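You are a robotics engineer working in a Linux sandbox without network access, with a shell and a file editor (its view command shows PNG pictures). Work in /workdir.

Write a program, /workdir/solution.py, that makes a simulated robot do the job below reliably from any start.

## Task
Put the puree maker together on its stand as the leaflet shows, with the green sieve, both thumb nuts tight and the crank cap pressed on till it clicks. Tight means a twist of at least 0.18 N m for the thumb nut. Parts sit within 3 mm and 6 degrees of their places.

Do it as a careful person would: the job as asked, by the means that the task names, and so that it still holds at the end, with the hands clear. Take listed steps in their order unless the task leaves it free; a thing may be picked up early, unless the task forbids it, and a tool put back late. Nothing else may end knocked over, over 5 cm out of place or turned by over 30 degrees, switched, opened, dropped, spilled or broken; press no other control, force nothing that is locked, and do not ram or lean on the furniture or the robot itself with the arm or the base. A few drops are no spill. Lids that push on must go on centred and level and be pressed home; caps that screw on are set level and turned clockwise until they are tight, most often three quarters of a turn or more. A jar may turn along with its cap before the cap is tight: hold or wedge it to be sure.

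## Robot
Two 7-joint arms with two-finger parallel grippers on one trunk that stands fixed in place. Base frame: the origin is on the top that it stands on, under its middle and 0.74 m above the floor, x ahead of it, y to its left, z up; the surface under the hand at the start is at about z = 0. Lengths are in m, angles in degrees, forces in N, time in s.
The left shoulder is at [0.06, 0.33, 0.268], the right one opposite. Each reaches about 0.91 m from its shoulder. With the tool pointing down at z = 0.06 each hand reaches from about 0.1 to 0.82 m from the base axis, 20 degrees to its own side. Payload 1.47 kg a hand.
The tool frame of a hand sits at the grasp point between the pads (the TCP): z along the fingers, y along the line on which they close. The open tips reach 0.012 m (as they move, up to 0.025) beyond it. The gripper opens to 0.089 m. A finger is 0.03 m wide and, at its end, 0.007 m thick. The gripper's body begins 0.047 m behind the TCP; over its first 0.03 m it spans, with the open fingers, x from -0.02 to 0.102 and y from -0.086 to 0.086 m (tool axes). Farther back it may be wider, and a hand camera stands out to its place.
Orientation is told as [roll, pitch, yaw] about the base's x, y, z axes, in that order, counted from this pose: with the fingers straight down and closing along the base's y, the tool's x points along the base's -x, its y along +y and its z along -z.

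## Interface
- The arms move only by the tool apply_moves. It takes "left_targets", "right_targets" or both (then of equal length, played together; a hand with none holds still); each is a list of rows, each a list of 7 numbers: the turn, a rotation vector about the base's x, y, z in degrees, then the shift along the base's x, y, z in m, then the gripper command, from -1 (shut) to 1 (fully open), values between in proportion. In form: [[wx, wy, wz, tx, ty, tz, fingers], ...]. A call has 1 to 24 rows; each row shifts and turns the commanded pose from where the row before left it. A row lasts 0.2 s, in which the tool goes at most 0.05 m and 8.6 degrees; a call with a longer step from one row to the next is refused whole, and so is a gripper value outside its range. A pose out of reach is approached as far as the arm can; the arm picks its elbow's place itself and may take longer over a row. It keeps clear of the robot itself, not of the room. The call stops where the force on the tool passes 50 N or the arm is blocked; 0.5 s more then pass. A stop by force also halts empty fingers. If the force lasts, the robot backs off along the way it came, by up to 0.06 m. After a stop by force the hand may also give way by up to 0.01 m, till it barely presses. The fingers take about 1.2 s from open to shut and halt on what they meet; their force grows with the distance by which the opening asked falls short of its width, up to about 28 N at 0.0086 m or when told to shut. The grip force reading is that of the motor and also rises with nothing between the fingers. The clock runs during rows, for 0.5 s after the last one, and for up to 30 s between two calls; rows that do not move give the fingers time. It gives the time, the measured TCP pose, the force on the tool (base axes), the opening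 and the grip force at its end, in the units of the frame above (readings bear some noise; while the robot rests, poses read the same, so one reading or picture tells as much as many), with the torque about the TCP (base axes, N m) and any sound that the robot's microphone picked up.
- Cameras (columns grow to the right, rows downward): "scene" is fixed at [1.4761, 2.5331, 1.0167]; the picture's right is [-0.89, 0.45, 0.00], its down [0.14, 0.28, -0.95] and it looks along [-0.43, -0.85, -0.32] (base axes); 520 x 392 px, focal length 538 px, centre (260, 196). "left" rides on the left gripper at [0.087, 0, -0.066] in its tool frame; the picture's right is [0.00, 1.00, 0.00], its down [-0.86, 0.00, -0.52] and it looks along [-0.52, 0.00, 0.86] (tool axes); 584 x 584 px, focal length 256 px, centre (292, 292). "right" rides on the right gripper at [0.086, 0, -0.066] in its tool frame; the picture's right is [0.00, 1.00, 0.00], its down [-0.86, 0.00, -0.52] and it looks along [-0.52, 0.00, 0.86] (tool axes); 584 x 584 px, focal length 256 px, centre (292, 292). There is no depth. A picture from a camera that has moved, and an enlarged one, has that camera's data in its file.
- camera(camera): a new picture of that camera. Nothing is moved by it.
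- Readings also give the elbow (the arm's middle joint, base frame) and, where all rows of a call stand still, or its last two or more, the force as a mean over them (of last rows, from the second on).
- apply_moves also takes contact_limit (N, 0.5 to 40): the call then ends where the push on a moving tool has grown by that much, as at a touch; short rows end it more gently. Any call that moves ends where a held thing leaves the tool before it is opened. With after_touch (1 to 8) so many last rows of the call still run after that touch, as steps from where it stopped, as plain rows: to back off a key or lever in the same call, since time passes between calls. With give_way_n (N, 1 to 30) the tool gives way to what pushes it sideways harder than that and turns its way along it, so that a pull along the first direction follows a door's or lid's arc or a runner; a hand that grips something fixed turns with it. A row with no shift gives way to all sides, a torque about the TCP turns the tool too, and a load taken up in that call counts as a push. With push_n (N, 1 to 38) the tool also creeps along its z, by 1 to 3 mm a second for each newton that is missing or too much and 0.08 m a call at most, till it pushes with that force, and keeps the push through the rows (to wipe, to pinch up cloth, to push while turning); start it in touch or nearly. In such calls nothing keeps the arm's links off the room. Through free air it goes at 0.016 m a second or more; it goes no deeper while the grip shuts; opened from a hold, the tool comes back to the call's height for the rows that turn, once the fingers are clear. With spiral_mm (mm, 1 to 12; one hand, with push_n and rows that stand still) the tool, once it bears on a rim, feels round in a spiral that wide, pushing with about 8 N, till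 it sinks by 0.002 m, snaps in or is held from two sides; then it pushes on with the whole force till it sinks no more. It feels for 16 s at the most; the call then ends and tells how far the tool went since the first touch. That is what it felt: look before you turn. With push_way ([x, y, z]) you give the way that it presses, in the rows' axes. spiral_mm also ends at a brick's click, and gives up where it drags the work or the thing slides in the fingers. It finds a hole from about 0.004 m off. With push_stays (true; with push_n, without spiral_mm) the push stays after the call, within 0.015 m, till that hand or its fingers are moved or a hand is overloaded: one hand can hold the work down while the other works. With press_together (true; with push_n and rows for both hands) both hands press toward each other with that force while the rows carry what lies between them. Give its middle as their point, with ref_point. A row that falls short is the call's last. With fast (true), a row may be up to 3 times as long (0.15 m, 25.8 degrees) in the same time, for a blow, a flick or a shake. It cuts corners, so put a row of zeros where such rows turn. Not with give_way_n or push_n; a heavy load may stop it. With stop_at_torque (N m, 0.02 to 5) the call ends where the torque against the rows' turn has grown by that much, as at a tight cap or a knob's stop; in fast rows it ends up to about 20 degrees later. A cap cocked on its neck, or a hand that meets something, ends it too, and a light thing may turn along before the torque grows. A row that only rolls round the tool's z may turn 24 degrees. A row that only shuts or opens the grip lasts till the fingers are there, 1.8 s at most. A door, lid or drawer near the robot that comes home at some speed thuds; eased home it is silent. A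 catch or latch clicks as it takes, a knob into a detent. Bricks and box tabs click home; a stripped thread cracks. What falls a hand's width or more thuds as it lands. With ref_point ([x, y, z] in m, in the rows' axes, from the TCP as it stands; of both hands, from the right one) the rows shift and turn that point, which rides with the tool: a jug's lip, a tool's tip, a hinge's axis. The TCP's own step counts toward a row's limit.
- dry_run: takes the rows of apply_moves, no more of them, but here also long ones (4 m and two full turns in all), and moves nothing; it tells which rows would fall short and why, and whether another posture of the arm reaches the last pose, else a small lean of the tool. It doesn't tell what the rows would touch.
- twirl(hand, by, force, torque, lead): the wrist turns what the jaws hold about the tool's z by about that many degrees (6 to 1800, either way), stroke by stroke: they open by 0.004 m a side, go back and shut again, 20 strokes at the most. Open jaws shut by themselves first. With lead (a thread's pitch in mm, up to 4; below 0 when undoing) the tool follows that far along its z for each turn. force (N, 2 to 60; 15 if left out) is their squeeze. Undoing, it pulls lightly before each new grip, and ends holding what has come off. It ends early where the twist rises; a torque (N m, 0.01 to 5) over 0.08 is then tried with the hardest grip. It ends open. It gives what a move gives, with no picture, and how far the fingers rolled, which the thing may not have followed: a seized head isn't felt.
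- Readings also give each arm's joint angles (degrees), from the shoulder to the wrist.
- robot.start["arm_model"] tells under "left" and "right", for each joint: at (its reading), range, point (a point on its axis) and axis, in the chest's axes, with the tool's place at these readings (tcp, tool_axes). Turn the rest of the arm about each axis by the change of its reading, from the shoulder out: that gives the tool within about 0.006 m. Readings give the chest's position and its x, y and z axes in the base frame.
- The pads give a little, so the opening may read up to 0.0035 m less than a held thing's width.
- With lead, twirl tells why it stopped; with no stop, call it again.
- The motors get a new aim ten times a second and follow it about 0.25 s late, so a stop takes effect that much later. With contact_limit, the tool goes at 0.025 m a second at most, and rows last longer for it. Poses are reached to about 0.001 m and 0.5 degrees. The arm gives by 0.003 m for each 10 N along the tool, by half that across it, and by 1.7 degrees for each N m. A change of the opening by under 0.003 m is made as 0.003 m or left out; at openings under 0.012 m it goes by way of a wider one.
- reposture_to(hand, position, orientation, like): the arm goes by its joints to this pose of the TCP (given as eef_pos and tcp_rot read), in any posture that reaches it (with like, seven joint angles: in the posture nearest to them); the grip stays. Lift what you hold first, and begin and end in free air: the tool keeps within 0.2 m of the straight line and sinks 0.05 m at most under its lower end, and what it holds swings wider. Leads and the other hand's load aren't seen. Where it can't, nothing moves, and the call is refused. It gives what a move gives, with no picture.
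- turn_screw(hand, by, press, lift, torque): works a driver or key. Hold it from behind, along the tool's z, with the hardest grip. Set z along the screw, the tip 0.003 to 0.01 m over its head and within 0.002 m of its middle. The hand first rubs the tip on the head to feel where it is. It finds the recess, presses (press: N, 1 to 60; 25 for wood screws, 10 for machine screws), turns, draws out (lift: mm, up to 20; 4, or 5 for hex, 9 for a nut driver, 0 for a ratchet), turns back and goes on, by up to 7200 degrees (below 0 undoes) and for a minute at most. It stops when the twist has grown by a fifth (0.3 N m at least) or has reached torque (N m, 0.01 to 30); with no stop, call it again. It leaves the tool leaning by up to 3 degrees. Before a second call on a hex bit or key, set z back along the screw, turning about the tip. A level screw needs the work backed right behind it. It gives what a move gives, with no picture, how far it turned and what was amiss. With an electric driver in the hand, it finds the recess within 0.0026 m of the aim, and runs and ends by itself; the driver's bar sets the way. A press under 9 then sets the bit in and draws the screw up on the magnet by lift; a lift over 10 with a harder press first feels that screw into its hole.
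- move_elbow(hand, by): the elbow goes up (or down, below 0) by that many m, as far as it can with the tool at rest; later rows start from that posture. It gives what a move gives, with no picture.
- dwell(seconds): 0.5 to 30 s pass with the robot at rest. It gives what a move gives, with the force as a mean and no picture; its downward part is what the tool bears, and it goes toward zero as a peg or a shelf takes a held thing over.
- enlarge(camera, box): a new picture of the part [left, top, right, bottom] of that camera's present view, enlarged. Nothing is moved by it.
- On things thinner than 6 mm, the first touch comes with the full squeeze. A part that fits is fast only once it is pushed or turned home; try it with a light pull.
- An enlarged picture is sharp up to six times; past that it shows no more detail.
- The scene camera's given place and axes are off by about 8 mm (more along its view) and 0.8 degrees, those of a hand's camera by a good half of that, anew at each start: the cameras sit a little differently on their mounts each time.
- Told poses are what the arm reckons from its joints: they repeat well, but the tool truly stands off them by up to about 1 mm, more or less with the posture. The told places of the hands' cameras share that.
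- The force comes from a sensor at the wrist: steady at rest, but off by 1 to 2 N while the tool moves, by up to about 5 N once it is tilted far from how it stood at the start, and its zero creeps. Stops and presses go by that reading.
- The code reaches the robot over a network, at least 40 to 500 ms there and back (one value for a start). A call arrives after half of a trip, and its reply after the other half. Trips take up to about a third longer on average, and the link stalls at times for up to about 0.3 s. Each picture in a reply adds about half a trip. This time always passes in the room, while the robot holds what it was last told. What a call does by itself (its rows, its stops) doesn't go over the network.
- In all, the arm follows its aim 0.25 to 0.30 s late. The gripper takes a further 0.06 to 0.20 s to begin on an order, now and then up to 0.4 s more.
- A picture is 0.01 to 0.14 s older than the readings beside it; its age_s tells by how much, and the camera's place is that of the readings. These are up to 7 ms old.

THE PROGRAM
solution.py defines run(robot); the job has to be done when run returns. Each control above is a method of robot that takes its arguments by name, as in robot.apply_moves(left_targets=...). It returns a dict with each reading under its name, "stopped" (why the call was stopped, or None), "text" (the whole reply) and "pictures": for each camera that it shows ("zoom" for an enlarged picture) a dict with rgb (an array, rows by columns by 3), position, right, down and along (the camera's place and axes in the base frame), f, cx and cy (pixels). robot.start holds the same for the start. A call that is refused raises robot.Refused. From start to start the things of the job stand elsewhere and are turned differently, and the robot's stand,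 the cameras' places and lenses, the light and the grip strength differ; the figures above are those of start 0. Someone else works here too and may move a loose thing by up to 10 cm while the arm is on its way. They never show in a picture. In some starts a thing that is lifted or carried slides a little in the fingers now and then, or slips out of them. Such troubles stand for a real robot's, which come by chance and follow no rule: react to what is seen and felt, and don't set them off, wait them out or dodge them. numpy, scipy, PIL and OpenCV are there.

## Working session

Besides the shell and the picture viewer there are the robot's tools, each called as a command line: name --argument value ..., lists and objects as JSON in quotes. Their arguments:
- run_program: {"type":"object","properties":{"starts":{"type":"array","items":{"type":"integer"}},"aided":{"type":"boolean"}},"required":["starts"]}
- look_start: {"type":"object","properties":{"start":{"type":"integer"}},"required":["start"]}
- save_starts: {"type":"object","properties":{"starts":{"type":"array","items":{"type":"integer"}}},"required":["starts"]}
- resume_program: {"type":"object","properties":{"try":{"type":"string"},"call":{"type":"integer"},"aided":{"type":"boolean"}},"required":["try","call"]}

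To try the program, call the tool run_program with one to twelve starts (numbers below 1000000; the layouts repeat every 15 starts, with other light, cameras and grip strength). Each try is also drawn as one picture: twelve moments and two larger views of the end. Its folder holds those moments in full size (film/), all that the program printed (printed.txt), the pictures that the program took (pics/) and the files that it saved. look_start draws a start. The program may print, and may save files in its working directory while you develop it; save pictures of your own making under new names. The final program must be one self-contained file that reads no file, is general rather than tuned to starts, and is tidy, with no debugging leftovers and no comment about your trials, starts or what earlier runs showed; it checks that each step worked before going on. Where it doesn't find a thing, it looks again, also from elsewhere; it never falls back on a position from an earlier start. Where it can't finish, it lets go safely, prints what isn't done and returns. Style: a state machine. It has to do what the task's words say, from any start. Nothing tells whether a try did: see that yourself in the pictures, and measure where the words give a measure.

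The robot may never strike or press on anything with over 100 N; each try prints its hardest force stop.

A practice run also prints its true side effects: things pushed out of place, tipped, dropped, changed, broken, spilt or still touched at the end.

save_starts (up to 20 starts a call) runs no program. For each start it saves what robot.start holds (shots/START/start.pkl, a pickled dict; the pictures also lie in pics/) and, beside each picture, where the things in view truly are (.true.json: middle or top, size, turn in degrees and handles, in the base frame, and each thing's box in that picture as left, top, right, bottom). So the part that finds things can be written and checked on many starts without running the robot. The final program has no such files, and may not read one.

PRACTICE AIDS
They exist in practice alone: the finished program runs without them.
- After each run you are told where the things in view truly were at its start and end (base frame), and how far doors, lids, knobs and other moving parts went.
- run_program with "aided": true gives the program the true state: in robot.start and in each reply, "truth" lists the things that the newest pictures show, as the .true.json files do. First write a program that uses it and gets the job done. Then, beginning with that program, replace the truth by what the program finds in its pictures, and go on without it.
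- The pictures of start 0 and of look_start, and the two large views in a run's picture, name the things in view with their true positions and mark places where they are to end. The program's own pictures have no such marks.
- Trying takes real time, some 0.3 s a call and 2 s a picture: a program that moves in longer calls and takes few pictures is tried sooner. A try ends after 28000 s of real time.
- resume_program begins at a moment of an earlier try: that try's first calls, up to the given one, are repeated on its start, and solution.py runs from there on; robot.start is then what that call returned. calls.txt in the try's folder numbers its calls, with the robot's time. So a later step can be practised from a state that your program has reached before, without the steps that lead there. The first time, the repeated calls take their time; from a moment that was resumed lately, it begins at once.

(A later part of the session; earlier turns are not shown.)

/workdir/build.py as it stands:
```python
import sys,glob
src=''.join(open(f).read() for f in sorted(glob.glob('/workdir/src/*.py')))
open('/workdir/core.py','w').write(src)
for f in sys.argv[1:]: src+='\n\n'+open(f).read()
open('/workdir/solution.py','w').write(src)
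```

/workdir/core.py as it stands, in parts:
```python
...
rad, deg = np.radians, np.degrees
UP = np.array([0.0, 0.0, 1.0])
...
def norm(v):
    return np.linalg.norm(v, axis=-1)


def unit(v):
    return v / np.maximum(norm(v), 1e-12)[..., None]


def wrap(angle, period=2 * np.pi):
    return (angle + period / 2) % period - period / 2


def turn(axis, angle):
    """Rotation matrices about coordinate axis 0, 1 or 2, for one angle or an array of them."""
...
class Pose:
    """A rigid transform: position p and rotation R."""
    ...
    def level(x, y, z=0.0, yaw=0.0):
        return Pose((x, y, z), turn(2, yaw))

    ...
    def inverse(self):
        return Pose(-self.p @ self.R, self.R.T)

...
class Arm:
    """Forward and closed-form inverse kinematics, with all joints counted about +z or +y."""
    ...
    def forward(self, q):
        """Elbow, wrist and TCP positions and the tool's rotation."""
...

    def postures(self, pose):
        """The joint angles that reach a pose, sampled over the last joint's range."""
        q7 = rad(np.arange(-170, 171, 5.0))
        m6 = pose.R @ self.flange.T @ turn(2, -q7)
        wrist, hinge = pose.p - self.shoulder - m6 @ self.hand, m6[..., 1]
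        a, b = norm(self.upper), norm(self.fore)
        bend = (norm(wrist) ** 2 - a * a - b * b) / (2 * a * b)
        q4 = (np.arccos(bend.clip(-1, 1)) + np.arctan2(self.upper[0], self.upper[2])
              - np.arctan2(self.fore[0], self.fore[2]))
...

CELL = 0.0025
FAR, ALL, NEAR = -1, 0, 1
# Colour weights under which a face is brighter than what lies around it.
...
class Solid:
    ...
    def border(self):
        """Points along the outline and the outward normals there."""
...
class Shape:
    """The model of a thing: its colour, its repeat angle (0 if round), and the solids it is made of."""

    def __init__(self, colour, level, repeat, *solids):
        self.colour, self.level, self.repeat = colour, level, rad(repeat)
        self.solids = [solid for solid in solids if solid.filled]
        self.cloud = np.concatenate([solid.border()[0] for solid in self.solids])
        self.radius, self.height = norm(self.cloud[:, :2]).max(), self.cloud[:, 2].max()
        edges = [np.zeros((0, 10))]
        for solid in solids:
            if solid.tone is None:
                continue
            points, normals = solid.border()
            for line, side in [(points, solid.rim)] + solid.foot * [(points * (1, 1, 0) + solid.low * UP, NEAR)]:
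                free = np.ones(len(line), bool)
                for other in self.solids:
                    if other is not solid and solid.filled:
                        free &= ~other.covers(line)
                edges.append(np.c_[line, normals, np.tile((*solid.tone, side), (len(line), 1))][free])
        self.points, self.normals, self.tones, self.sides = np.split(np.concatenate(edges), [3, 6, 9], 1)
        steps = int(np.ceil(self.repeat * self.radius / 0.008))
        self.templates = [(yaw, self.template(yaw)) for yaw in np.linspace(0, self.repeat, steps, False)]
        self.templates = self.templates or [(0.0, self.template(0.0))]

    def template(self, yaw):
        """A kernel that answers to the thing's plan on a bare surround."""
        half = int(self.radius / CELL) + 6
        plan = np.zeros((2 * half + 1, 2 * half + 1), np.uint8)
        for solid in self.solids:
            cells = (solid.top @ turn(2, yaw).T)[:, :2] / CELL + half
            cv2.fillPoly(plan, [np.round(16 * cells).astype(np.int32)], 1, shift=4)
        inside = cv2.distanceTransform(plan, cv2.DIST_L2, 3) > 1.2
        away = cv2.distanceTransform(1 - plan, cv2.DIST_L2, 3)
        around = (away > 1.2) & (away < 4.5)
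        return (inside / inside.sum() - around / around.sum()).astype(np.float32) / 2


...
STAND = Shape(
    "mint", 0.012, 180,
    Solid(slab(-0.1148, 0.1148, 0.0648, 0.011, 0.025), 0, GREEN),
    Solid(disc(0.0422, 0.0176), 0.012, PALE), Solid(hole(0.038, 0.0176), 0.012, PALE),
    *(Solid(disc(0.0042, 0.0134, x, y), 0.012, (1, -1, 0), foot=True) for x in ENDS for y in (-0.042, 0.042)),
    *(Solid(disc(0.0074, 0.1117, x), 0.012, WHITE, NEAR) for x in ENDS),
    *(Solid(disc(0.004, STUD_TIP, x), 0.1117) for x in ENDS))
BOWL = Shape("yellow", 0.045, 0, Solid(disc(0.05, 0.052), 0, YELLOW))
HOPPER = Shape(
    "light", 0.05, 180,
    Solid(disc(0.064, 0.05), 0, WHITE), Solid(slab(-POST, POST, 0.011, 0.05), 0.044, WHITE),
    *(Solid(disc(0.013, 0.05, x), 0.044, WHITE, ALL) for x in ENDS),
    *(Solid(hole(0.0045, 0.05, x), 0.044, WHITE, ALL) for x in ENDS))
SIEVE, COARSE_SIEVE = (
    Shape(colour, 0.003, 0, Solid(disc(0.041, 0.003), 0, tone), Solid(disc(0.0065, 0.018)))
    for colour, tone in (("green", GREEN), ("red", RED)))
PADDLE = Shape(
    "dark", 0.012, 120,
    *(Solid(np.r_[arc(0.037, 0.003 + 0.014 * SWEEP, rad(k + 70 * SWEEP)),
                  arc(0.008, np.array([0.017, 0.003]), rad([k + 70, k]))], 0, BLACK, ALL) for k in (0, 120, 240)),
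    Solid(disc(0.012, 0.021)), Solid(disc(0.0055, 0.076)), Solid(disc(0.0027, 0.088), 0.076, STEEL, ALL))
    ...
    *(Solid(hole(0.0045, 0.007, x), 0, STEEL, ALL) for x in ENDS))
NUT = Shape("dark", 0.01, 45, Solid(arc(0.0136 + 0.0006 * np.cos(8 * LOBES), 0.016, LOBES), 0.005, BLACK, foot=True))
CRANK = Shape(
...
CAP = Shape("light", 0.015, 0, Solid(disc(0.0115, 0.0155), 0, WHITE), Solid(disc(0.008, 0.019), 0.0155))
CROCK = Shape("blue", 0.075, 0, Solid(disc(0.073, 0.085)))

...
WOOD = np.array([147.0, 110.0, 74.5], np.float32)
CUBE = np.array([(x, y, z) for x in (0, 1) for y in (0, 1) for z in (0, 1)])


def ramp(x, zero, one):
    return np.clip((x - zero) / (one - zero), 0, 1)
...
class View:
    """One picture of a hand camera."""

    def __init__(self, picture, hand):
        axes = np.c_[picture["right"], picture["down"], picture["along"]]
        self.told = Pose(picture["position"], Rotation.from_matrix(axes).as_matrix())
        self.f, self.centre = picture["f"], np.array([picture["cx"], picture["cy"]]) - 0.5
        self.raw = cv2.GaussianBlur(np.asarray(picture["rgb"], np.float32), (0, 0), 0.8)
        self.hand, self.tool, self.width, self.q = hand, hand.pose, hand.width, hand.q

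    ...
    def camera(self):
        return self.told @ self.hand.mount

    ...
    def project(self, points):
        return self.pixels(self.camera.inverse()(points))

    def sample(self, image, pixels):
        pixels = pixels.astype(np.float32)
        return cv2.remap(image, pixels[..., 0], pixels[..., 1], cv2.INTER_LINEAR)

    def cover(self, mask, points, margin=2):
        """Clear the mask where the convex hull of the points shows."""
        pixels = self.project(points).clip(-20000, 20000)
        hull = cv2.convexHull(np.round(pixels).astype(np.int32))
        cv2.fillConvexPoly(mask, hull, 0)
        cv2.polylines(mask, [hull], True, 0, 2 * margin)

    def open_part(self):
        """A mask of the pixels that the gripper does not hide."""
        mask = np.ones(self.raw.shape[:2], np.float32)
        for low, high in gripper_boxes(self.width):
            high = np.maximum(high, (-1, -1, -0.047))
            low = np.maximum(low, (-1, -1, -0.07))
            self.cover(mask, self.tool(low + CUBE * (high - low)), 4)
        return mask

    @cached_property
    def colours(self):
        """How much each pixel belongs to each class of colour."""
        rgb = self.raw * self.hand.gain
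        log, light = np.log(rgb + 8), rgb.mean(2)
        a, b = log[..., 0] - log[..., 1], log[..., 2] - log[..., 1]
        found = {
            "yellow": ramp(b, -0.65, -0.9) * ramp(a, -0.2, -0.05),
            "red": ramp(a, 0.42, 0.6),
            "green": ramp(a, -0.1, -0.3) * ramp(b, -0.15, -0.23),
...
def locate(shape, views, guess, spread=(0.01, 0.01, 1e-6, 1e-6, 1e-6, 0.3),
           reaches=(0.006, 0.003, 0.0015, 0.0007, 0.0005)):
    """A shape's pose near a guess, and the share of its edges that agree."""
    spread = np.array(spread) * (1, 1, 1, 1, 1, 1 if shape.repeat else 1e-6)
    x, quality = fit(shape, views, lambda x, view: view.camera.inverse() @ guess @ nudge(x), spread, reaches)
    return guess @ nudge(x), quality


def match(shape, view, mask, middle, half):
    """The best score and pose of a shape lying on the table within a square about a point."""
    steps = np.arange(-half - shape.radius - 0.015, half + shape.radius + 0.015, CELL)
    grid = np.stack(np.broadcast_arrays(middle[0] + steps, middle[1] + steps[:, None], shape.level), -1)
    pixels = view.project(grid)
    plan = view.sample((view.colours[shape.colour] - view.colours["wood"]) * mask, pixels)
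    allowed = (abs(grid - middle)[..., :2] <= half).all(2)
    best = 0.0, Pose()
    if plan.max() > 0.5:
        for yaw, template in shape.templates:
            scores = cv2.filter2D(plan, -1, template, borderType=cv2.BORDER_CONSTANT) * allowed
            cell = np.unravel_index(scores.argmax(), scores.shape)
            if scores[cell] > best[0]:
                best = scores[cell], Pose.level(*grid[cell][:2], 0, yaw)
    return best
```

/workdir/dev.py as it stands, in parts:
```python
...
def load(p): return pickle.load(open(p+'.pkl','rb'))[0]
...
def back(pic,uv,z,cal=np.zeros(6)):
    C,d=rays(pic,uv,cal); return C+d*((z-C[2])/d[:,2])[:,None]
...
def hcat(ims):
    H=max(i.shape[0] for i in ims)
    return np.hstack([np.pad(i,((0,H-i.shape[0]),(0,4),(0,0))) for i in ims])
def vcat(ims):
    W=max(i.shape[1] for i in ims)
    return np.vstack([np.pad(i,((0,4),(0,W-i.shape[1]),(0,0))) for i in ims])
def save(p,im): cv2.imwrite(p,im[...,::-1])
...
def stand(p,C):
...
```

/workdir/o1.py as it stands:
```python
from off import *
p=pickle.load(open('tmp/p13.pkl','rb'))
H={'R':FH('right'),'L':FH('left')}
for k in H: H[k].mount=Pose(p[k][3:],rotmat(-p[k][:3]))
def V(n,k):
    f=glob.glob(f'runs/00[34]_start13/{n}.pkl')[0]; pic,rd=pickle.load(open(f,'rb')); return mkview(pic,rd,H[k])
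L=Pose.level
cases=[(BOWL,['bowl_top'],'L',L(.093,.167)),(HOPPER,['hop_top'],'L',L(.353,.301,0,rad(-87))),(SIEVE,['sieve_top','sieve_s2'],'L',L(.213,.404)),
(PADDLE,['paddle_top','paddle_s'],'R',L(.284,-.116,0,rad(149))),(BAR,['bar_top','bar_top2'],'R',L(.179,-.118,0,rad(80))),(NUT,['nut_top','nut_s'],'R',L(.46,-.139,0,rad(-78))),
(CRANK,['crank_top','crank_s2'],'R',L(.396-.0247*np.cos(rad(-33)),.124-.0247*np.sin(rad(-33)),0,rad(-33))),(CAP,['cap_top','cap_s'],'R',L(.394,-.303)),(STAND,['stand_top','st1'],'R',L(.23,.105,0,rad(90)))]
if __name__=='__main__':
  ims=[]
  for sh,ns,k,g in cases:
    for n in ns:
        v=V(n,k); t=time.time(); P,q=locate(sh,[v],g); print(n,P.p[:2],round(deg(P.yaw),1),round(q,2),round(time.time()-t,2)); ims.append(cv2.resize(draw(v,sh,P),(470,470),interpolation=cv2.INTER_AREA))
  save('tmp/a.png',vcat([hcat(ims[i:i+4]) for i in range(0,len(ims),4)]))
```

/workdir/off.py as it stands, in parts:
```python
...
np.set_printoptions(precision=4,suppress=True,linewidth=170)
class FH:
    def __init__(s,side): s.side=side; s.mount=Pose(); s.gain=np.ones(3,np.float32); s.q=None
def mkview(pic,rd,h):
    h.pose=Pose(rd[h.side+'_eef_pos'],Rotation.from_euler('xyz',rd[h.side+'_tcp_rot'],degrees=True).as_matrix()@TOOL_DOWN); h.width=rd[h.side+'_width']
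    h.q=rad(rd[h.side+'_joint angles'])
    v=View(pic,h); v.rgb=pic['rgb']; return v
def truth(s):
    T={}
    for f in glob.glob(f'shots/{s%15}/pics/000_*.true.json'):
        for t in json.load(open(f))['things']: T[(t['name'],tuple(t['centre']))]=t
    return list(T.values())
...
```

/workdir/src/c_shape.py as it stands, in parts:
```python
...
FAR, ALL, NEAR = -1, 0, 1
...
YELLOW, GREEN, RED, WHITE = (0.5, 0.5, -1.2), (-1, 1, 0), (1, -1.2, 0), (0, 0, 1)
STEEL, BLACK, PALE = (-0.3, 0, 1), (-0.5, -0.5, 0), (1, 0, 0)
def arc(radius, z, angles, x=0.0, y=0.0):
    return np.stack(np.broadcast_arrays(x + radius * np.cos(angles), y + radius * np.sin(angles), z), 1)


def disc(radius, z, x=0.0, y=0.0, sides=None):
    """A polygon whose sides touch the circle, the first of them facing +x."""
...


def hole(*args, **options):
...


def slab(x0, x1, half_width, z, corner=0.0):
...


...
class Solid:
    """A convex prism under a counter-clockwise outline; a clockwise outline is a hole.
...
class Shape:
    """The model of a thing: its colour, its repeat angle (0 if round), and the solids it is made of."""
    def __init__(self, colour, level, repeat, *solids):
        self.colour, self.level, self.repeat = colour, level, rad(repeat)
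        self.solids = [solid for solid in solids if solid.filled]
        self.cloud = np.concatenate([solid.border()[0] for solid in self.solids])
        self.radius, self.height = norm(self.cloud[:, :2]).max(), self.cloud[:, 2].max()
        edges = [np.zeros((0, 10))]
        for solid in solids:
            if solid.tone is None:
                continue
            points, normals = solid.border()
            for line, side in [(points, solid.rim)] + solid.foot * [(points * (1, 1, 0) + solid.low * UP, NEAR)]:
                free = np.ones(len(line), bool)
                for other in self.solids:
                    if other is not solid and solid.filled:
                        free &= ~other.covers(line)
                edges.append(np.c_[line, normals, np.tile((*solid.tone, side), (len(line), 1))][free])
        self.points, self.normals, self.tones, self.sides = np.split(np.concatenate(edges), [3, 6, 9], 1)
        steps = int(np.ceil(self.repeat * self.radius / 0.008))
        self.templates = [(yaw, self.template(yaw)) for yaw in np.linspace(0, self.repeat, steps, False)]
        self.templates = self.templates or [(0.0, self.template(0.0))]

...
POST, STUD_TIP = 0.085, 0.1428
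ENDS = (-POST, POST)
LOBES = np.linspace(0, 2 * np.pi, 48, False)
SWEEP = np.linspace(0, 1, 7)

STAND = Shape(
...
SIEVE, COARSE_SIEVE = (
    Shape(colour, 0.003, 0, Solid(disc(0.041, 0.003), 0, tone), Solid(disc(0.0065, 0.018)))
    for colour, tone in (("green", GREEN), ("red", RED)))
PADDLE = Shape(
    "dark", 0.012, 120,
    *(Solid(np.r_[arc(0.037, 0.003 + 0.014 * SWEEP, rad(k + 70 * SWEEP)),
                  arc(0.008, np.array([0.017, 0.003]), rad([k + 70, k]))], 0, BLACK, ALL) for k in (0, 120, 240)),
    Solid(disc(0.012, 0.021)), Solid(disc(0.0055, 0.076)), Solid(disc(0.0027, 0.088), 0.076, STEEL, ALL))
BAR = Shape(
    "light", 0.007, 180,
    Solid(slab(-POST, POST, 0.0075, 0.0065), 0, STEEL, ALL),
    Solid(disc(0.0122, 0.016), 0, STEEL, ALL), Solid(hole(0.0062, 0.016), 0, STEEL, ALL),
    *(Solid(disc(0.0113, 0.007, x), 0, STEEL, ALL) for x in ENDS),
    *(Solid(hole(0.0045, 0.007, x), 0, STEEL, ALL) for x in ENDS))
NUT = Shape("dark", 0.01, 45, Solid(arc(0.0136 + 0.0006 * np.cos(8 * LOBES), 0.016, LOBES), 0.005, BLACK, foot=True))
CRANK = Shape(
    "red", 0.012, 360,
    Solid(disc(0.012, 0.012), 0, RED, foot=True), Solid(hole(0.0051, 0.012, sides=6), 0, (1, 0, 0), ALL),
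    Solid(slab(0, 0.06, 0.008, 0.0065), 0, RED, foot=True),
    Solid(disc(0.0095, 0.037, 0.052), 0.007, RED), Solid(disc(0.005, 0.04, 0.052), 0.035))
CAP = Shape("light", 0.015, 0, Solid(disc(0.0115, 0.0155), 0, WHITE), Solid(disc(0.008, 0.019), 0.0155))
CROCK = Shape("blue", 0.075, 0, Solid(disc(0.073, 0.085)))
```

View /workdir/tmp/a.png

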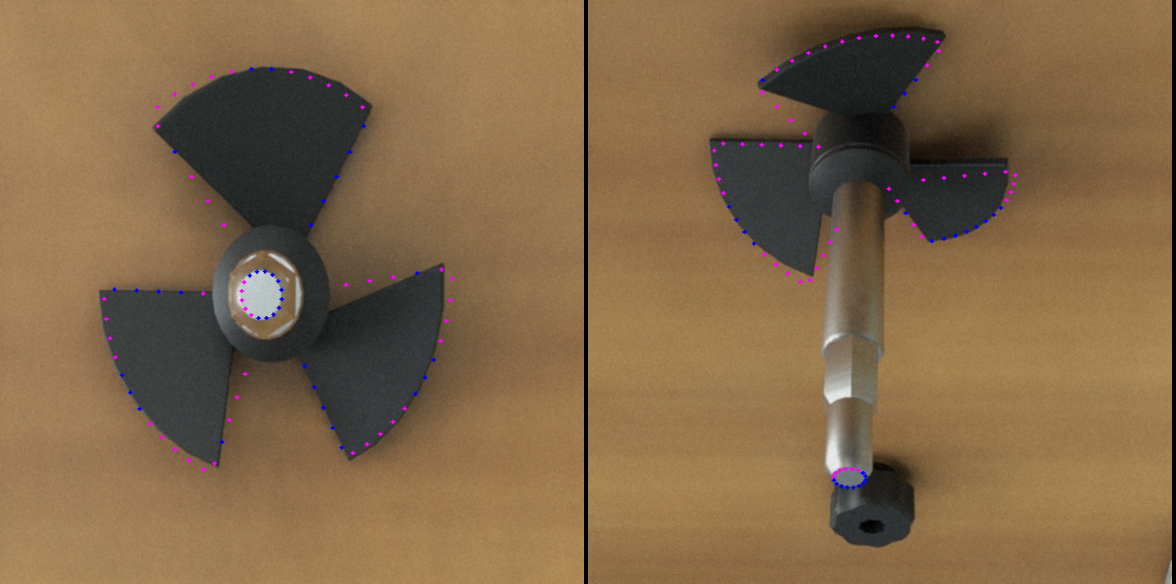

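```bash
cd /workdir && cat > o3.py <<'E'
from o1 import *
from dims import *
vs=[V(n,'R') for n in ['paddle_top','paddle_s']]
def tri(a,b):
    M=np.zeros((3,3)); r=np.zeros(3)
    for v,uv in zip(vs,(a,(b[0]-588,b[1]))):
        d=unit(v.camera.R@np.r_[(np.array(uv)-v.centre)/v.f,1]); Q=np.eye(3)-np.outer(d,d); M+=Q; r+=Q@v.camera.p
    return np.linalg.solve(M,r)
tip=tri((259,295),(849,477)); print(tip)
for n,a,b in [('A0',(100,290),(711,140)),('A1',(218,466),(813,275)),('A1i',(234,349),(822,213)),('B0',(371,105),(944,36)),('B1',(154,128),(759,86)),('B1i',(254,227),(830,113)),('C0',(350,460),(930,242)),('C1',(444,264),(1007,163)),('C1i',(330,312),(910,164)),('A0i',(212,291),(812,142))]:
    p=tri(a,b)-tip*(1,1,0); print(n,round(norm(p[:2]),4),round(deg(np.arctan2(p[1],p[0]))-149,1)%120,round(p[2],4))
E
python3 o3.py
```

```text
[ 0.3131 -0.1423  0.0878]
A0 0.0377 119.6 0.0016
A1 0.0352 71.0 0.0145
A1i 0.0127 49.900000000000006 0.0162
B0 0.0383 0.0 0.002
B1 0.0351 70.19999999999999 0.0147
B1i 0.0136 54.39999999999998 0.0051
C0 0.0384 0.5 0.0022
C1 0.0356 70.5 0.0151
C1i 0.013 48.599999999999994 0.0057
A0i 0.0126 116.9 0.002
```

```bash
cd /workdir && python3 - <<'E'
s=open('/workdir/src/c_shape.py').read()
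a=s.index('PADDLE = Shape('); b=s.index('CROCK = Shape')
s=s[:a]+'''PADDLE = Shape(
    "dark", 0.012, 120,
    *(Solid(BLADE @ turn(2, rad(k)).T, 0, BLACK, ALL) for k in (0, 120, 240)),
    Solid(disc(0.012, 0.021)), Solid(disc(0.0055, 0.076)), Solid(disc(0.0027, 0.088), 0.076, STEEL, ALL))
BAR = Shape(
    "light", 0.007, 180,
    Solid(slab(-POST, POST, 0.0076, 0.0067), 0, STEEL, ALL),
    Solid(disc(0.0123, 0.0158), 0, STEEL, ALL), Solid(hole(0.0063, 0.0158), 0, STEEL, ALL),
    *(Solid(disc(0.0114, 0.0073, x), 0, STEEL, ALL) for x in ENDS),
    *(Solid(hole(0.0045, 0.0073, x), 0, STEEL, ALL) for x in ENDS))
NUT = Shape("dark", 0.01, 45, Solid(arc(0.0137 + 0.0006 * np.cos(8 * LOBES), 0.0162, LOBES), 0.006, BLACK, foot=True))
CRANK = Shape(
    "red", 0.012, 360,
    Solid(disc(0.012, 0.012), 0, RED, foot=True), Solid(hole(0.0051, 0.012, sides=6), 0, PALE, ALL),
    Solid(slab(0, 0.06, 0.008, 0.0068), 0.0008, RED, foot=True),
    Solid(disc(0.0098, 0.0375, 0.052), 0.007, RED), Solid(disc(0.005, 0.04, 0.052), 0.0375))
CAP = Shape("light", 0.015, 0, Solid(disc(0.0115, 0.0157), 0, WHITE), Solid(disc(0.008, 0.019), 0.0157))
'''+s[b:]
s=s.replace("SWEEP = np.linspace(0, 1, 7)\n","BLADE = Pose(0.002 * UP, turn(0, rad(21)))(\n    np.r_[arc(0.038, 0.0, rad(np.linspace(0, 72, 7))), [(0.008, 0.008, 0), (0.008, 0, 0)]])\n")
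s=s.replace("disc(0.041, 0.003)","disc(0.041, 0.0027)")
open('/workdir/src/c_shape.py','w').write(s)
E
python3 build.py; sed -i 's/L(.284,-.116,0,rad(149))/L(.312,-.139,0,rad(149))/' o1.py; python3 o1.py
```

```text
bowl_top [0.0931 0.1677] 0.0 1.0 0.01
hop_top [0.3534 0.3009] -86.7 0.99 0.01
sieve_top [0.2136 0.4042] 0.0 1.0 0.01
sieve_s2 [0.2132 0.4047] -0.0 1.0 0.01
paddle_top [ 0.3131 -0.1421] 148.3 0.81 0.01
paddle_s [ 0.3124 -0.1423] 147.9 0.54 0.01
bar_top [ 0.1798 -0.1186] 80.5 0.97 0.01
bar_top2 [ 0.18   -0.1187] 80.2 0.89 0.02
nut_top [ 0.4607 -0.1391] -77.5 1.0 0.01
nut_s [ 0.4608 -0.1385] -78.5 0.9 0.01
crank_top [0.374  0.1376] -32.9 0.99 0.01
crank_s2 [0.3741 0.1375] -32.1 0.83 0.02
cap_top [ 0.3954 -0.3033] 0.0 1.0 0.01
cap_s [ 0.3954 -0.3035] -0.0 0.8 0.01
stand_top [0.2299 0.105 ] 90.2 0.91 0.02
st1 [0.2297 0.1052] 90.2 0.92 0.02
```

```bash
cd /workdir && python3 - <<'E'
s=open('/workdir/src/c_shape.py').read()
s=s.replace("CELL = 0.0025\n","")
s=s.replace('''    """The model of a thing: its colour, its repeat angle (0 if round), and the solids it is made of."""

    def __init__(self, colour, level, repeat, *solids):
        self.colour, self.level, self.repeat = colour, level, rad(repeat)''','''    """The model of a thing, made of solids.

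    It is searched for by its colour on a map of the given level and cell size.
    Its form repeats after so many degrees, 0 if it is round.
    """

    def __init__(self, colour, level, cell, repeat, *solids):
        self.colour, self.level, self.cell, self.repeat = colour, level, cell, rad(repeat)''')
s=s.replace("self.radius / 0.008","self.radius / (3 * cell)").replace("/ CELL","/ self.cell")
for a,b in [('"mint", 0.012,','"mint", 0.012, 0.005,'),('"yellow", 0.045,','"yellow", 0.045, 0.004,'),('"light", 0.05,','"light", 0.05, 0.004,'),('colour, 0.003,','colour, 0.003, 0.004,'),('"dark", 0.012,','"dark", 0.012, 0.0025,'),('"light", 0.007,','"light", 0.007, 0.0025,'),('"dark", 0.01,','"dark", 0.012, 0.002,'),('"red", 0.012,','"red", 0.012, 0.0025,'),('"light", 0.015,','"light", 0.015, 0.002,'),('"blue", 0.075,','"blue", 0.075, 0.005,')]:
    assert a in s,a
    s=s.replace(a,b)
s=s.replace('''        plan = np.zeros((2 * half + 1, 2 * half + 1), np.uint8)
        for solid in self.solids:
            cells = (solid.top @ turn(2, yaw).T)[:, :2] / self.cell + half
            cv2.fillPoly(plan, [np.round(16 * cells).astype(np.int32)], 1, shift=4)
        inside = cv2.distanceTransform(plan, cv2.DIST_L2, 3) > 1.2
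        away = cv2.distanceTransform(1 - plan, cv2.DIST_L2, 3)
''','''        plan = np.zeros((2, 2 * half + 1, 2 * half + 1), np.uint8)
        for solid in self.solids + self.holes:
            cells = (solid.top @ turn(2, yaw).T)[:, :2] / self.cell + half
            cv2.fillPoly(plan[int(not solid.filled)], [np.round(16 * cells).astype(np.int32)], 1, shift=4)
        inside = (cv2.distanceTransform(plan[0], cv2.DIST_L2, 3) > 1.2) & (plan[1] == 0)
        away = cv2.distanceTransform(1 - plan[0], cv2.DIST_L2, 3)
''')
s=s.replace("        self.cloud = np","        self.holes = [solid for solid in solids if not solid.filled]\n        self.cloud = np")
s=s.replace("Solid(disc(0.064, 0.05), 0, WHITE), Solid(slab","Solid(disc(0.064, 0.05), 0, WHITE), Solid(hole(0.04, 0.003)), Solid(slab")
s=s.replace('''0.016, LOBES)''','''0.0162, LOBES)''')
open('/workdir/src/c_shape.py','w').write(s)
s=open('/workdir/src/d_view.py').read()
s=s.replace("half + shape.radius + 0.015, CELL)","half + shape.radius + 0.015, shape.cell)")
s=s.replace("self.hand, self.tool, self.width, self.q = hand, hand.pose, hand.width, hand.q","self.hand, self.tool, self.width, self.limbs = hand, hand.pose, hand.width, limbs").replace("def __init__(self, picture, hand):","def __init__(self, picture, hand, limbs):")
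s=s.replace('"""One picture of a hand camera."""','"""One picture of a hand camera, with the spheres (x, y, z, radius) that the arms filled then."""')
s=s.replace('''    @cached_property
    def colours''','''    def open_table(self):
        """A mask of the pixels that no part of the robot hides."""
        mask = self.open_part()
        mask[:2], mask[-2:], mask[:, :2], mask[:, -2:] = 0, 0, 0, 0
        for sphere in np.r_[self.limbs, MAST]:
            if self.camera.inverse()(sphere[:3])[2] > sphere[3] + 0.03:
                self.cover(mask, sphere[:3] + sphere[3] * BALL)
        return mask

    @cached_property
    def colours''')
s=s.replace('''for z in (0, 1)])
''','''for z in (0, 1)])
BALL = np.concatenate([arc(np.cos(a), np.sin(a), rad(np.arange(0, 360, 30))) for a in rad([-60, -30, 0, 30, 60])])
MAST = np.array([(0, 0, z, 0.045) for z in np.arange(0, 0.6, 0.04)])
''')
open('/workdir/src/d_view.py','w').write(s)
s=open('/workdir/src/b_kin.py').read()
s=s.replace('''    def postures(self''','''    def limbs(self, q):
        """Spheres (x, y, z, radius) along the arm, from its foot to the gripper's body."""
        elbow, wrist, tcp, frame = self.forward(q)
        joints = [self.shoulder * (1, 1, 0), self.shoulder, elbow, wrist, tcp - 0.25 * frame[:, 2],
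                  tcp - 0.11 * frame[:, 2]]
        return np.concatenate([np.c_[np.linspace(a, b, n), np.full(n, r)] for a, b, n, r in zip(
            joints, joints[1:], (7, 7, 8, 2, 4), (0.065, 0.065, 0.055, 0.05, 0.05))])

    def postures(self''')
open('/workdir/src/b_kin.py','w').write(s)
s=open('/workdir/off.py').read()
s=s.replace("v=View(pic,h);","limbs=np.concatenate([ARMS[k].limbs(rad(rd[k+'_joint angles'])*ARMS[k].sign) for k in ARMS]); v=View(pic,h,limbs);")
s=s.replace("class FH:","_st=pickle.load(open('shots/0/start.pkl','rb')); ARMS={k:Arm(_st['arm_model'][k],_st['chest position']) for k in('left','right')}\nclass FH:")
open('/workdir/off.py','w').write(s)
E
cat > src/e_scene.py <<'E'


# ---------------------------------------------------------------- the table

def sheet(across, up):
    """Points in the plane of the leaflet, whose frame lies mid its lower edge with x to the back."""
    across, up = (grid.ravel() for grid in np.meshgrid(across, up))
    return np.c_[0.134 * up, 0.21 * across, 0.265 * up]


LEAFLET_HULL = np.r_[sheet([-1, 1], [0, 1]), slab(0, 0.2, 0.21, 0.0)]
LEAFLET_CLOUD = np.r_[sheet(np.linspace(-1, 1, 22), np.linspace(0, 1, 18)), Solid(slab(0, 0.2, 0.21, 0.01)).border()[0]]


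def find_leaflet(views, stand):
    """The pose of the leaflet, which faces the stand, and how well it fits."""
    maps = [(view.colours["light"] - view.colours["wood"]) * view.open_table() for view in views]

    def best(candidates, inset):
        span = np.linspace(0.05, 0.95, 6)
        inner = np.r_[sheet([inset - 1, 1 - inset], span), sheet(2 * span - 1, [inset, 1 - inset])]
        outer = np.r_[sheet([-inset - 1, 1 + inset], span), sheet(2 * span - 1, [-inset, 1 + inset])]
        points = np.r_[inner, outer * (1, 1, 0) + np.maximum(outer[:, 2:], 0) * UP]
        points = points @ np.swapaxes(turn(2, candidates[:, 2]), 1, 2) + candidates[:, None] * (1, 1, 0)
        seen = sum(view.sample(paper, view.project(points)) for view, paper in zip(views, maps))
        scores = (seen[:, :len(inner)] - seen[:, len(inner):]).mean(1)
        return candidates[scores.argmax()], scores.max()

    way, distance, skew = (grid.ravel() for grid in np.meshgrid(
        rad(np.arange(0, 360, 6)), np.arange(0.12, 0.5, 0.03), rad(np.arange(-48, 49, 8))))
    found, score = best(np.c_[stand.p[:2] + distance[:, None] * np.c_[np.cos(way), np.sin(way)], way + skew], 0.15)
    around = np.stack(np.meshgrid(*[np.arange(-3, 4)] * 3), -1).reshape(-1, 3)
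    for step in (0.008, 0.003):
        found, _ = best(found + around * (step, step, 3 * step), 10 * step)
    return Pose.level(*found[:2], 0, found[2]), score


@dataclass(eq=False)
class Thing:
    name: str
    shape: Shape
    pose: Pose = None
    fixed: bool = False
    false_spots: list = field(default_factory=list)


class Scene:
    """What is known of the things on the table."""

    def __init__(self):
        self.leaflet = None
        self.things = [Thing(name, shape) for name, shape in (
            ("stand", STAND), ("crock", CROCK), ("hopper", HOPPER), ("bowl", BOWL), ("green sieve", SIEVE),
            ("red sieve", COARSE_SIEVE), ("bridge bar", BAR), ("paddle", PADDLE), ("crank", CRANK),
            ("first thumb nut", NUT), ("second thumb nut", NUT), ("crank cap", CAP))]
        self.stand = self.things[0]

    def __getitem__(self, name):
        return next(thing for thing in self.things if thing.name == name)

    def search(self, thing, views, masks, middle=None, half=0.42):
        """Where a thing shows best in the views, or None; by default anywhere below the cameras."""
        found = []
        for view, mask in zip(views, masks):
            mask = mask.copy()
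            for spot in thing.false_spots:
                view.cover(mask, spot(thing.shape.cloud))
            found.append((*match(thing.shape, view, mask, view.camera.p if middle is None else middle, half), view))
        score, pose, view = max(found, key=lambda item: item[0])
        if score < 0.55:
            return None
        refined, quality = locate(thing.shape, [view], pose)
        return refined if quality > 0.5 else pose

    def update(self, views, skip=()):
        """Find the loose things in the views, large ones first: known ones nearby, others anywhere."""
        masks = [view.open_table() for view in views]
        for view, mask in zip(views, masks):
            if self.leaflet:
                view.cover(mask, self.leaflet(LEAFLET_HULL))
        for thing in sorted(self.things, key=lambda thing: not thing.fixed):
            if thing in skip:
                continue
            if thing.pose is None:
                thing.pose = self.search(thing, views, masks)
            elif not thing.fixed:
                thing.pose = (self.search(thing, views, masks, thing.pose.p, 0.015)
                              or self.search(thing, views, masks, thing.pose.p, 0.13) or thing.pose)
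            for view, mask in zip(views, masks):
                for solid in thing.shape.solids if thing.pose else ():
                    view.cover(mask, thing.pose(solid.corners))

    def obstacles(self, but=None):
        """Points on the tops of all things but one."""
        clouds = [thing.pose(thing.shape.cloud) for thing in self.things if thing.pose and thing is not but]
        return np.concatenate(clouds + [self.leaflet(LEAFLET_CLOUD)])
E
cat > o4.py <<'E'
from off import *
import core,sys
NM={'bowl':'puree bowl','hopper':'puree hopper','green sieve':'fine sieve','red sieve':'coarse sieve','paddle':'puree paddle','crank':'puree crank','first thumb nut':'thumb nut','second thumb nut':'thumb nut','crock':'stoneware crock'}
def balance(hand,views):
    g=np.stack(np.meshgrid(np.arange(.1,.5,.01),np.arange(-.4,.4,.01),[0.]),-1).reshape(1,-1,3)
    c=np.concatenate([v.sample(v.raw,v.project(g))[0] for v in views])
    hand.gain=WOOD/np.median(c[(c[:,0]>1.1*c[:,1])&(c[:,1]>1.1*c[:,2])],0)
def survey(s):
    S=pickle.load(open(glob.glob(f'runs/00[67]_start{s}/survey.pkl')[0],'rb')); H={k:FH(k) for k in ARMS}
    vs=[mkview(p,r,H[h]) for h,p,r in S]
    for k in H: balance(H[k],[v for v in vs if v.hand is H[k]])
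    return vs
if __name__=='__main__':
  for s in map(int,sys.argv[1:]):
    vs=survey(s); t=time.time(); sc=Scene()
    sc.stand.pose=sc.search(sc.stand,vs,[v.open_table() for v in vs]); sc.stand.fixed=True
    sc.leaflet,ls=find_leaflet(vs,sc.stand.pose)
    log={}; m0=core.match
    def m(shape,*a):
        r=m0(shape,*a); log.setdefault(shape,[]).append(r[0]); return r
    core.match=m; sc.update(vs); core.match=m0
    T=truth(s); out=[]
    for th in sc.things[1:]:
        c=[np.array(t['centre'][:2]) for t in T if t['name']==NM.get(th.name,th.name)]
        scs=log[th.shape][:6] if 'second' not in th.name else log[th.shape][6:]
        e=None if th.pose is None else (min(norm(th.pose([.0247 if th.name=='crank' else 0,0,0])[:2]-x) for x in c)*1000 if c else -1)
        out.append(f"{th.name[:6]} {e if e is None else round(e)} ({max(scs):.2f})")
    lf=[t for t in T if t['name']=='leaflet']
    print(s,'stand',np.round(sc.stand.pose.p[:2],3),round(deg(sc.stand.pose.yaw)),'leaf',np.round(sc.leaflet([.0965,0,0])[:2]-lf[0]['centre'][:2],3) if lf else None,round(deg(wrap(sc.leaflet.yaw-rad(lf[0]['yaw']+90)))) if lf else None,round(ls,2),'t',round(time.time()-t,1)); print('   ',', '.join(out))
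E
python3 build.py; python3 o4.py 0 1 2 3 4 5 6 7 8 9 10 11
```

```text
Traceback (most recent call last):
  File "/workdir/o4.py", line 15, in <module>
    vs=survey(s); t=time.time(); sc=Scene()
  File "/workdir/o4.py", line 10, in survey
    vs=[mkview(p,r,H[h]) for h,p,r in S]
        ~~~~~~^^^^^^^^^^
  File "/workdir/off.py", line 10, in mkview
    h.pose=Pose(rd[h.side+'_eef_pos'],Rotation.from_euler('xyz',rd[h.side+'_tcp_rot'],degrees=True).as_matrix()@TOOL_DOWN); h.width=rd[h.side+'_width']
                ~~^^^^^^^^^^^^^^^^^^^
KeyError: 'left_eef_pos'
```

```bash
cd /workdir && python3 -c "
import pickle
S=pickle.load(open('runs/006_start0/survey.pkl','rb'))
print(S[0][2]); print({k:v for k,v in S[0][1].items() if k!='rgb'})"; cat runs/006_start0/printed.txt
```

```text
{'stopped': None, 'text': 'taken', 'taken': ''}
{'position': array([0.2797, 0.068 , 0.5541]), 'right': array([-0.7655, -0.6434, -0.0031]), 'down': array([-0.6435,  0.7655,  0.0036]), 'along': array([ 1.0e-04,  4.7e-03, -1.0e+00]), 'f': 256.3, 'cx': 292.0, 'cy': 292.0, 'age_s': 0.074}
right 4.6 [0.148, -0.6611, 0.3865] [-0.1, -0.2, 104.8] [-72.2, -24.9, -2.2, 114.9, -0.8, 90.2, 1.0] None
left 8.1 [0.2536, 0.0995, 0.4534] [-0.1, 30.9, 129.9] [49.2, -55.0, 0.4, 133.0, 0.5, 71.1, -0.5] None
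left 10.1 [0.3602, 0.3563, 0.4541] [0.2, 31.0, -174.8] [-4.9, -54.9, -0.1, 133.0, 0.0, 71.0, 0.2] None
left 12.0 [0.2097, 0.5912, 0.4538] [0.1, 30.9, -119.8] [-58.4, -55.0, -0.9, 132.9, -1.2, 71.1, 1.1] None
left 13.7 [0.1478, 0.6609, 0.3867] [0.2, -0.1, -104.8] [-72.4, -24.9, -2.1, 114.9, -0.7, 90.1, 0.9] None
right 16.9 [0.2535, -0.0994, 0.4533] [0.2, 30.8, -129.9] [49.2, -54.9, 0.5, 132.9, 0.5, 71.2, -0.5] None
right 18.8 [0.3604, -0.3561, 0.4535] [-0.2, 30.8, 175.0] [-4.9, -54.8, -0.2, 132.8, 0.1, 71.2, -0.1] None
right 20.7 [0.21, -0.5911, 0.4538] [-0.1, 31.1, 120.0] [-58.3, -55.1, -0.9, 133.0, -1.3, 71.0, 1.0] None
right 22.2 [0.1487, -0.6608, 0.3862] [0.1, -0.1, 105.0] [-72.2, -24.9, -2.0, 115.0, -1.0, 90.1, 1.0] None
```

```bash
cd /workdir && python3 - <<'E'
s=open('o4.py').read()
s=s.replace("    vs=[mkview(p,r,H[h]) for h,p,r in S]\n","""    import re
    st=pickle.load(open(f'shots/{s}/start.pkl','rb')); cur={k:v for k,v in st.items() if k!='pictures'}; R=[]
    for l in open(f'runs/006_start{s}/printed.txt'):
        h=l.split()[0]
        if h not in H: continue
        a,b,c=[eval(x) for x in re.findall(r'\\[.*?\\]',l)]; cur.update({h+'_eef_pos':a,h+'_tcp_rot':b,h+'_joint angles':c}); R.append(dict(cur))
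    vs=[mkview(p,R[i],H[h]) for (h,p,r),i in zip(S,(1,2,3,5,6,7))]
""")
open('o4.py','w').write(s)
E
python3 o4.py 0 1 2 3 4 5 6 7 8 9 10 11
```

```text
numpy/_core/fromnumeric.py:3860: RuntimeWarning: Mean of empty slice.
  return _methods._mean(a, axis=axis, dtype=dtype,
numpy/_core/_methods.py:144: RuntimeWarning: invalid value encountered in scalar divide
  ret = ret.dtype.type(ret / rcount)
Traceback (most recent call last):
  File "/workdir/o4.py", line 27, in <module>
    core.match=m; sc.update(vs); core.match=m0
                  ~~~~~~~~~^^^^
  File "/workdir/core.py", line 593, in update
    thing.pose = self.search(thing, views, masks)
                 ~~~~~~~~~~~^^^^^^^^^^^^^^^^^^^^^
  File "/workdir/core.py", line 580, in search
    refined, quality = locate(thing.shape, [view], pose)
                       ~~~~~~^^^^^^^^^^^^^^^^^^^^^^^^^^^
  File "/workdir/core.py", line 490, in locate
    x, quality = fit(shape, views, lambda x, view: view.camera.inverse() @ guess @ nudge(x), spread, reaches)
                 ~~~^^^^^^^^^^^^^^^^^^^^^^^^^^^^^^^^^^^^^^^^^^^^^^^^^^^^^^^^^^^^^^^^^^^^^^^^^^^^^^^^^^^^^^^^^
  File "/workdir/core.py", line 459, in fit
    found = [view.edges(shape, place(x, view), reach, mask) for view, mask in zip(views, masks)]
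             ~~~~~~~~~~^^^^^^^^^^^^^^^^^^^^^^^^^^^^^^^^^^^^
  File "/workdir/core.py", line 437, in edges
    steps = np.arange(-span - 1, span + 1.1, 0.5)
ValueError: arange: cannot compute length
```

```bash
cd /workdir && python3 - <<'E'
s=open('/workdir/src/c_shape.py').read()
s=s.replace("Solid(disc(0.073, 0.085)))","Solid(disc(0.073, 0.085), 0, STEEL))").replace("edges = [np.zeros((0, 10))]","edges = []")
open('/workdir/src/c_shape.py','w').write(s)
E
python3 build.py; python3 o4.py 0 1 2 3 4 5 6 7 8 9 10 11
```

```text
0 stand [0.311 0.205] 45 leaf [ 0.01  -0.004] -1 4.64 t 8.3
    crock -1 (0.79), hopper 13 (0.95), bowl 10 (0.89), green  11 (0.97), red si -1 (1.00), bridge 6 (0.92), paddle 8 (0.81), crank 12 (0.90), first  7 (0.93), second 7 (0.87), crank  11 (0.91)
1 stand [ 0.293 -0.187] 135 leaf [0.001 0.001] 0 5.49 t 8.6
    crock None (0.32), hopper 1 (0.79), bowl 5 (0.97), green  3 (0.97), red si -1 (1.00), bridge 4 (0.96), paddle 4 (0.88), crank 3 (0.96), first  5 (0.96), second 3 (0.95), crank  3 (0.93)
2 stand [0.307 0.195] 45 leaf [-0.001  0.004] 0 4.22 t 7.2
    crock -1 (0.86), hopper 5 (0.99), bowl 3 (0.95), green  2 (0.97), red si 6 (0.99), bridge 4 (0.94), paddle 5 (0.90), crank 4 (0.80), first  3 (0.96), second 8 (0.96), crank  1 (0.96)
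3 stand [0.223 0.213] 90 leaf [-0.002  0.006] 0 4.91 t 7.3
    crock -1 (0.91), hopper 7 (0.99), bowl 4 (0.96), green  6 (0.95), red si 12 (0.99), bridge 13 (0.87), paddle 7 (0.89), crank 6 (0.97), first  8 (0.94), second 8 (0.88), crank  7 (0.97)
4 stand [ 0.302 -0.19 ] 135 leaf [-0.003 -0.003] 0 5.41 t 7.7
    crock None (0.36), hopper 8 (0.97), bowl 7 (0.86), green  12 (0.99), red si -1 (1.00), bridge 10 (0.97), paddle 9 (0.87), crank 9 (0.97), first  0 (0.95), second 6 (0.94), crank  8 (0.88)
5 stand [0.313 0.189] 46 leaf [0.007 0.002] 0 5.09 t 8.7
    crock -1 (0.79), hopper 6 (0.94), bowl 5 (0.97), green  5 (0.98), red si 10 (0.99), bridge 11 (0.92), paddle 8 (0.89), crank 5 (0.91), first  8 (0.93), second 5 (0.83), crank  8 (0.80)
6 stand [ 0.303 -0.181] 135 leaf [0.005 0.009] 0 5.3 t 10.0
    crock None (0.35), hopper 3 (1.00), bowl 10 (0.96), green  6 (0.97), red si -1 (1.00), bridge 7 (0.98), paddle 11 (0.86), crank 12 (0.97), first  8 (0.97), second 7 (0.97), crank  9 (0.95)
7 stand [ 0.297 -0.19 ] 135 leaf [-0.007  0.001] 0 4.56 t 8.9
    crock None (0.32), hopper 9 (0.90), bowl 13 (0.96), green  6 (0.98), red si -1 (1.00), bridge 8 (0.93), paddle 13 (0.83), crank 12 (0.97), first  4 (0.96), second 11 (0.84), crank  3 (0.79)
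8 stand [0.177 0.107] 90 leaf None None 4.9 t 9.4
    crock 2 (0.84), hopper 8 (0.81), bowl 8 (0.90), green  8 (0.98), red si 10 (0.99), bridge 3 (0.96), paddle 2 (0.87), crank 1 (0.94), first  4 (0.96), second 2 (0.95), crank  1 (0.97)
9 stand [0.308 0.206] 44 leaf [-0.003  0.005] 0 5.02 t 9.6
    crock -1 (0.72), hopper 5 (0.97), bowl 6 (0.66), green  5 (0.97), red si -1 (1.00), bridge 5 (0.97), paddle 6 (0.89), crank 5 (0.92), first  6 (0.96), second 9 (0.94), crank  6 (0.94)
10 stand [0.305 0.21 ] 44 leaf [-0.003  0.006] 0 4.57 t 8.9
    crock -1 (0.89), hopper 3 (0.98), bowl 4 (0.95), green  3 (0.97), red si -1 (1.00), bridge 5 (0.92), paddle 13 (0.76), crank 1 (0.97), first  10 (0.96), second 313 (0.95), crank  2 (0.98)
11 stand [0.3   0.202] 45 leaf [-0.    -0.001] 0 4.84 t 7.4
    crock -1 (0.73), hopper 2 (0.99), bowl 1 (0.98), green  3 (0.96), red si 1 (1.00), bridge 4 (0.97), paddle 1 (0.87), crank 2 (0.96), first  11 (0.96), second 3 (0.91), crank  10 (0.97)
```

```bash
cd /workdir && cat > o5.py <<'E'
from o4 import *
rows=[]
for s,ks in ((1,(0,3,4)),(9,(0,1,3)),(10,(0,3,4))):
    vs=survey(s); sc=Scene(); sc.stand.pose=sc.search(sc.stand,vs,[v.open_table() for v in vs]); sc.stand.fixed=True
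    sc.leaflet,ls=find_leaflet(vs,sc.stand.pose); sc.update(vs); ims=[]
    for k in ks:
        v=vs[k]; m=v.open_table(); v.cover(m,sc.leaflet(LEAFLET_HULL)); im=(v.rgb*(.55+.45*m[...,None])).astype(np.uint8)
        for th in sc.things:
            if th.pose:
                for p in v.project(th.pose(th.shape.cloud))[::2]: cv2.circle(im,tuple(np.round(p).astype(int)),0,(255,0,255),-1)
        ims.append(im)
    rows.append(hcat(ims))
save('tmp/a.png',vcat(rows))
print([t for t in truth(10) if 'nut' in t['name']])
E
python3 o5.py
```

```text
[{'name': 'thumb nut', 'centre': [0.347, 0.101, 0.009], 'size': [0.029, 0.029, 0.017], 'yaw': 102.0, 'tilt': 0, 'foot_top_z': [0.0, 0.017], 'box': [23, 116, 49, 138]}]
```

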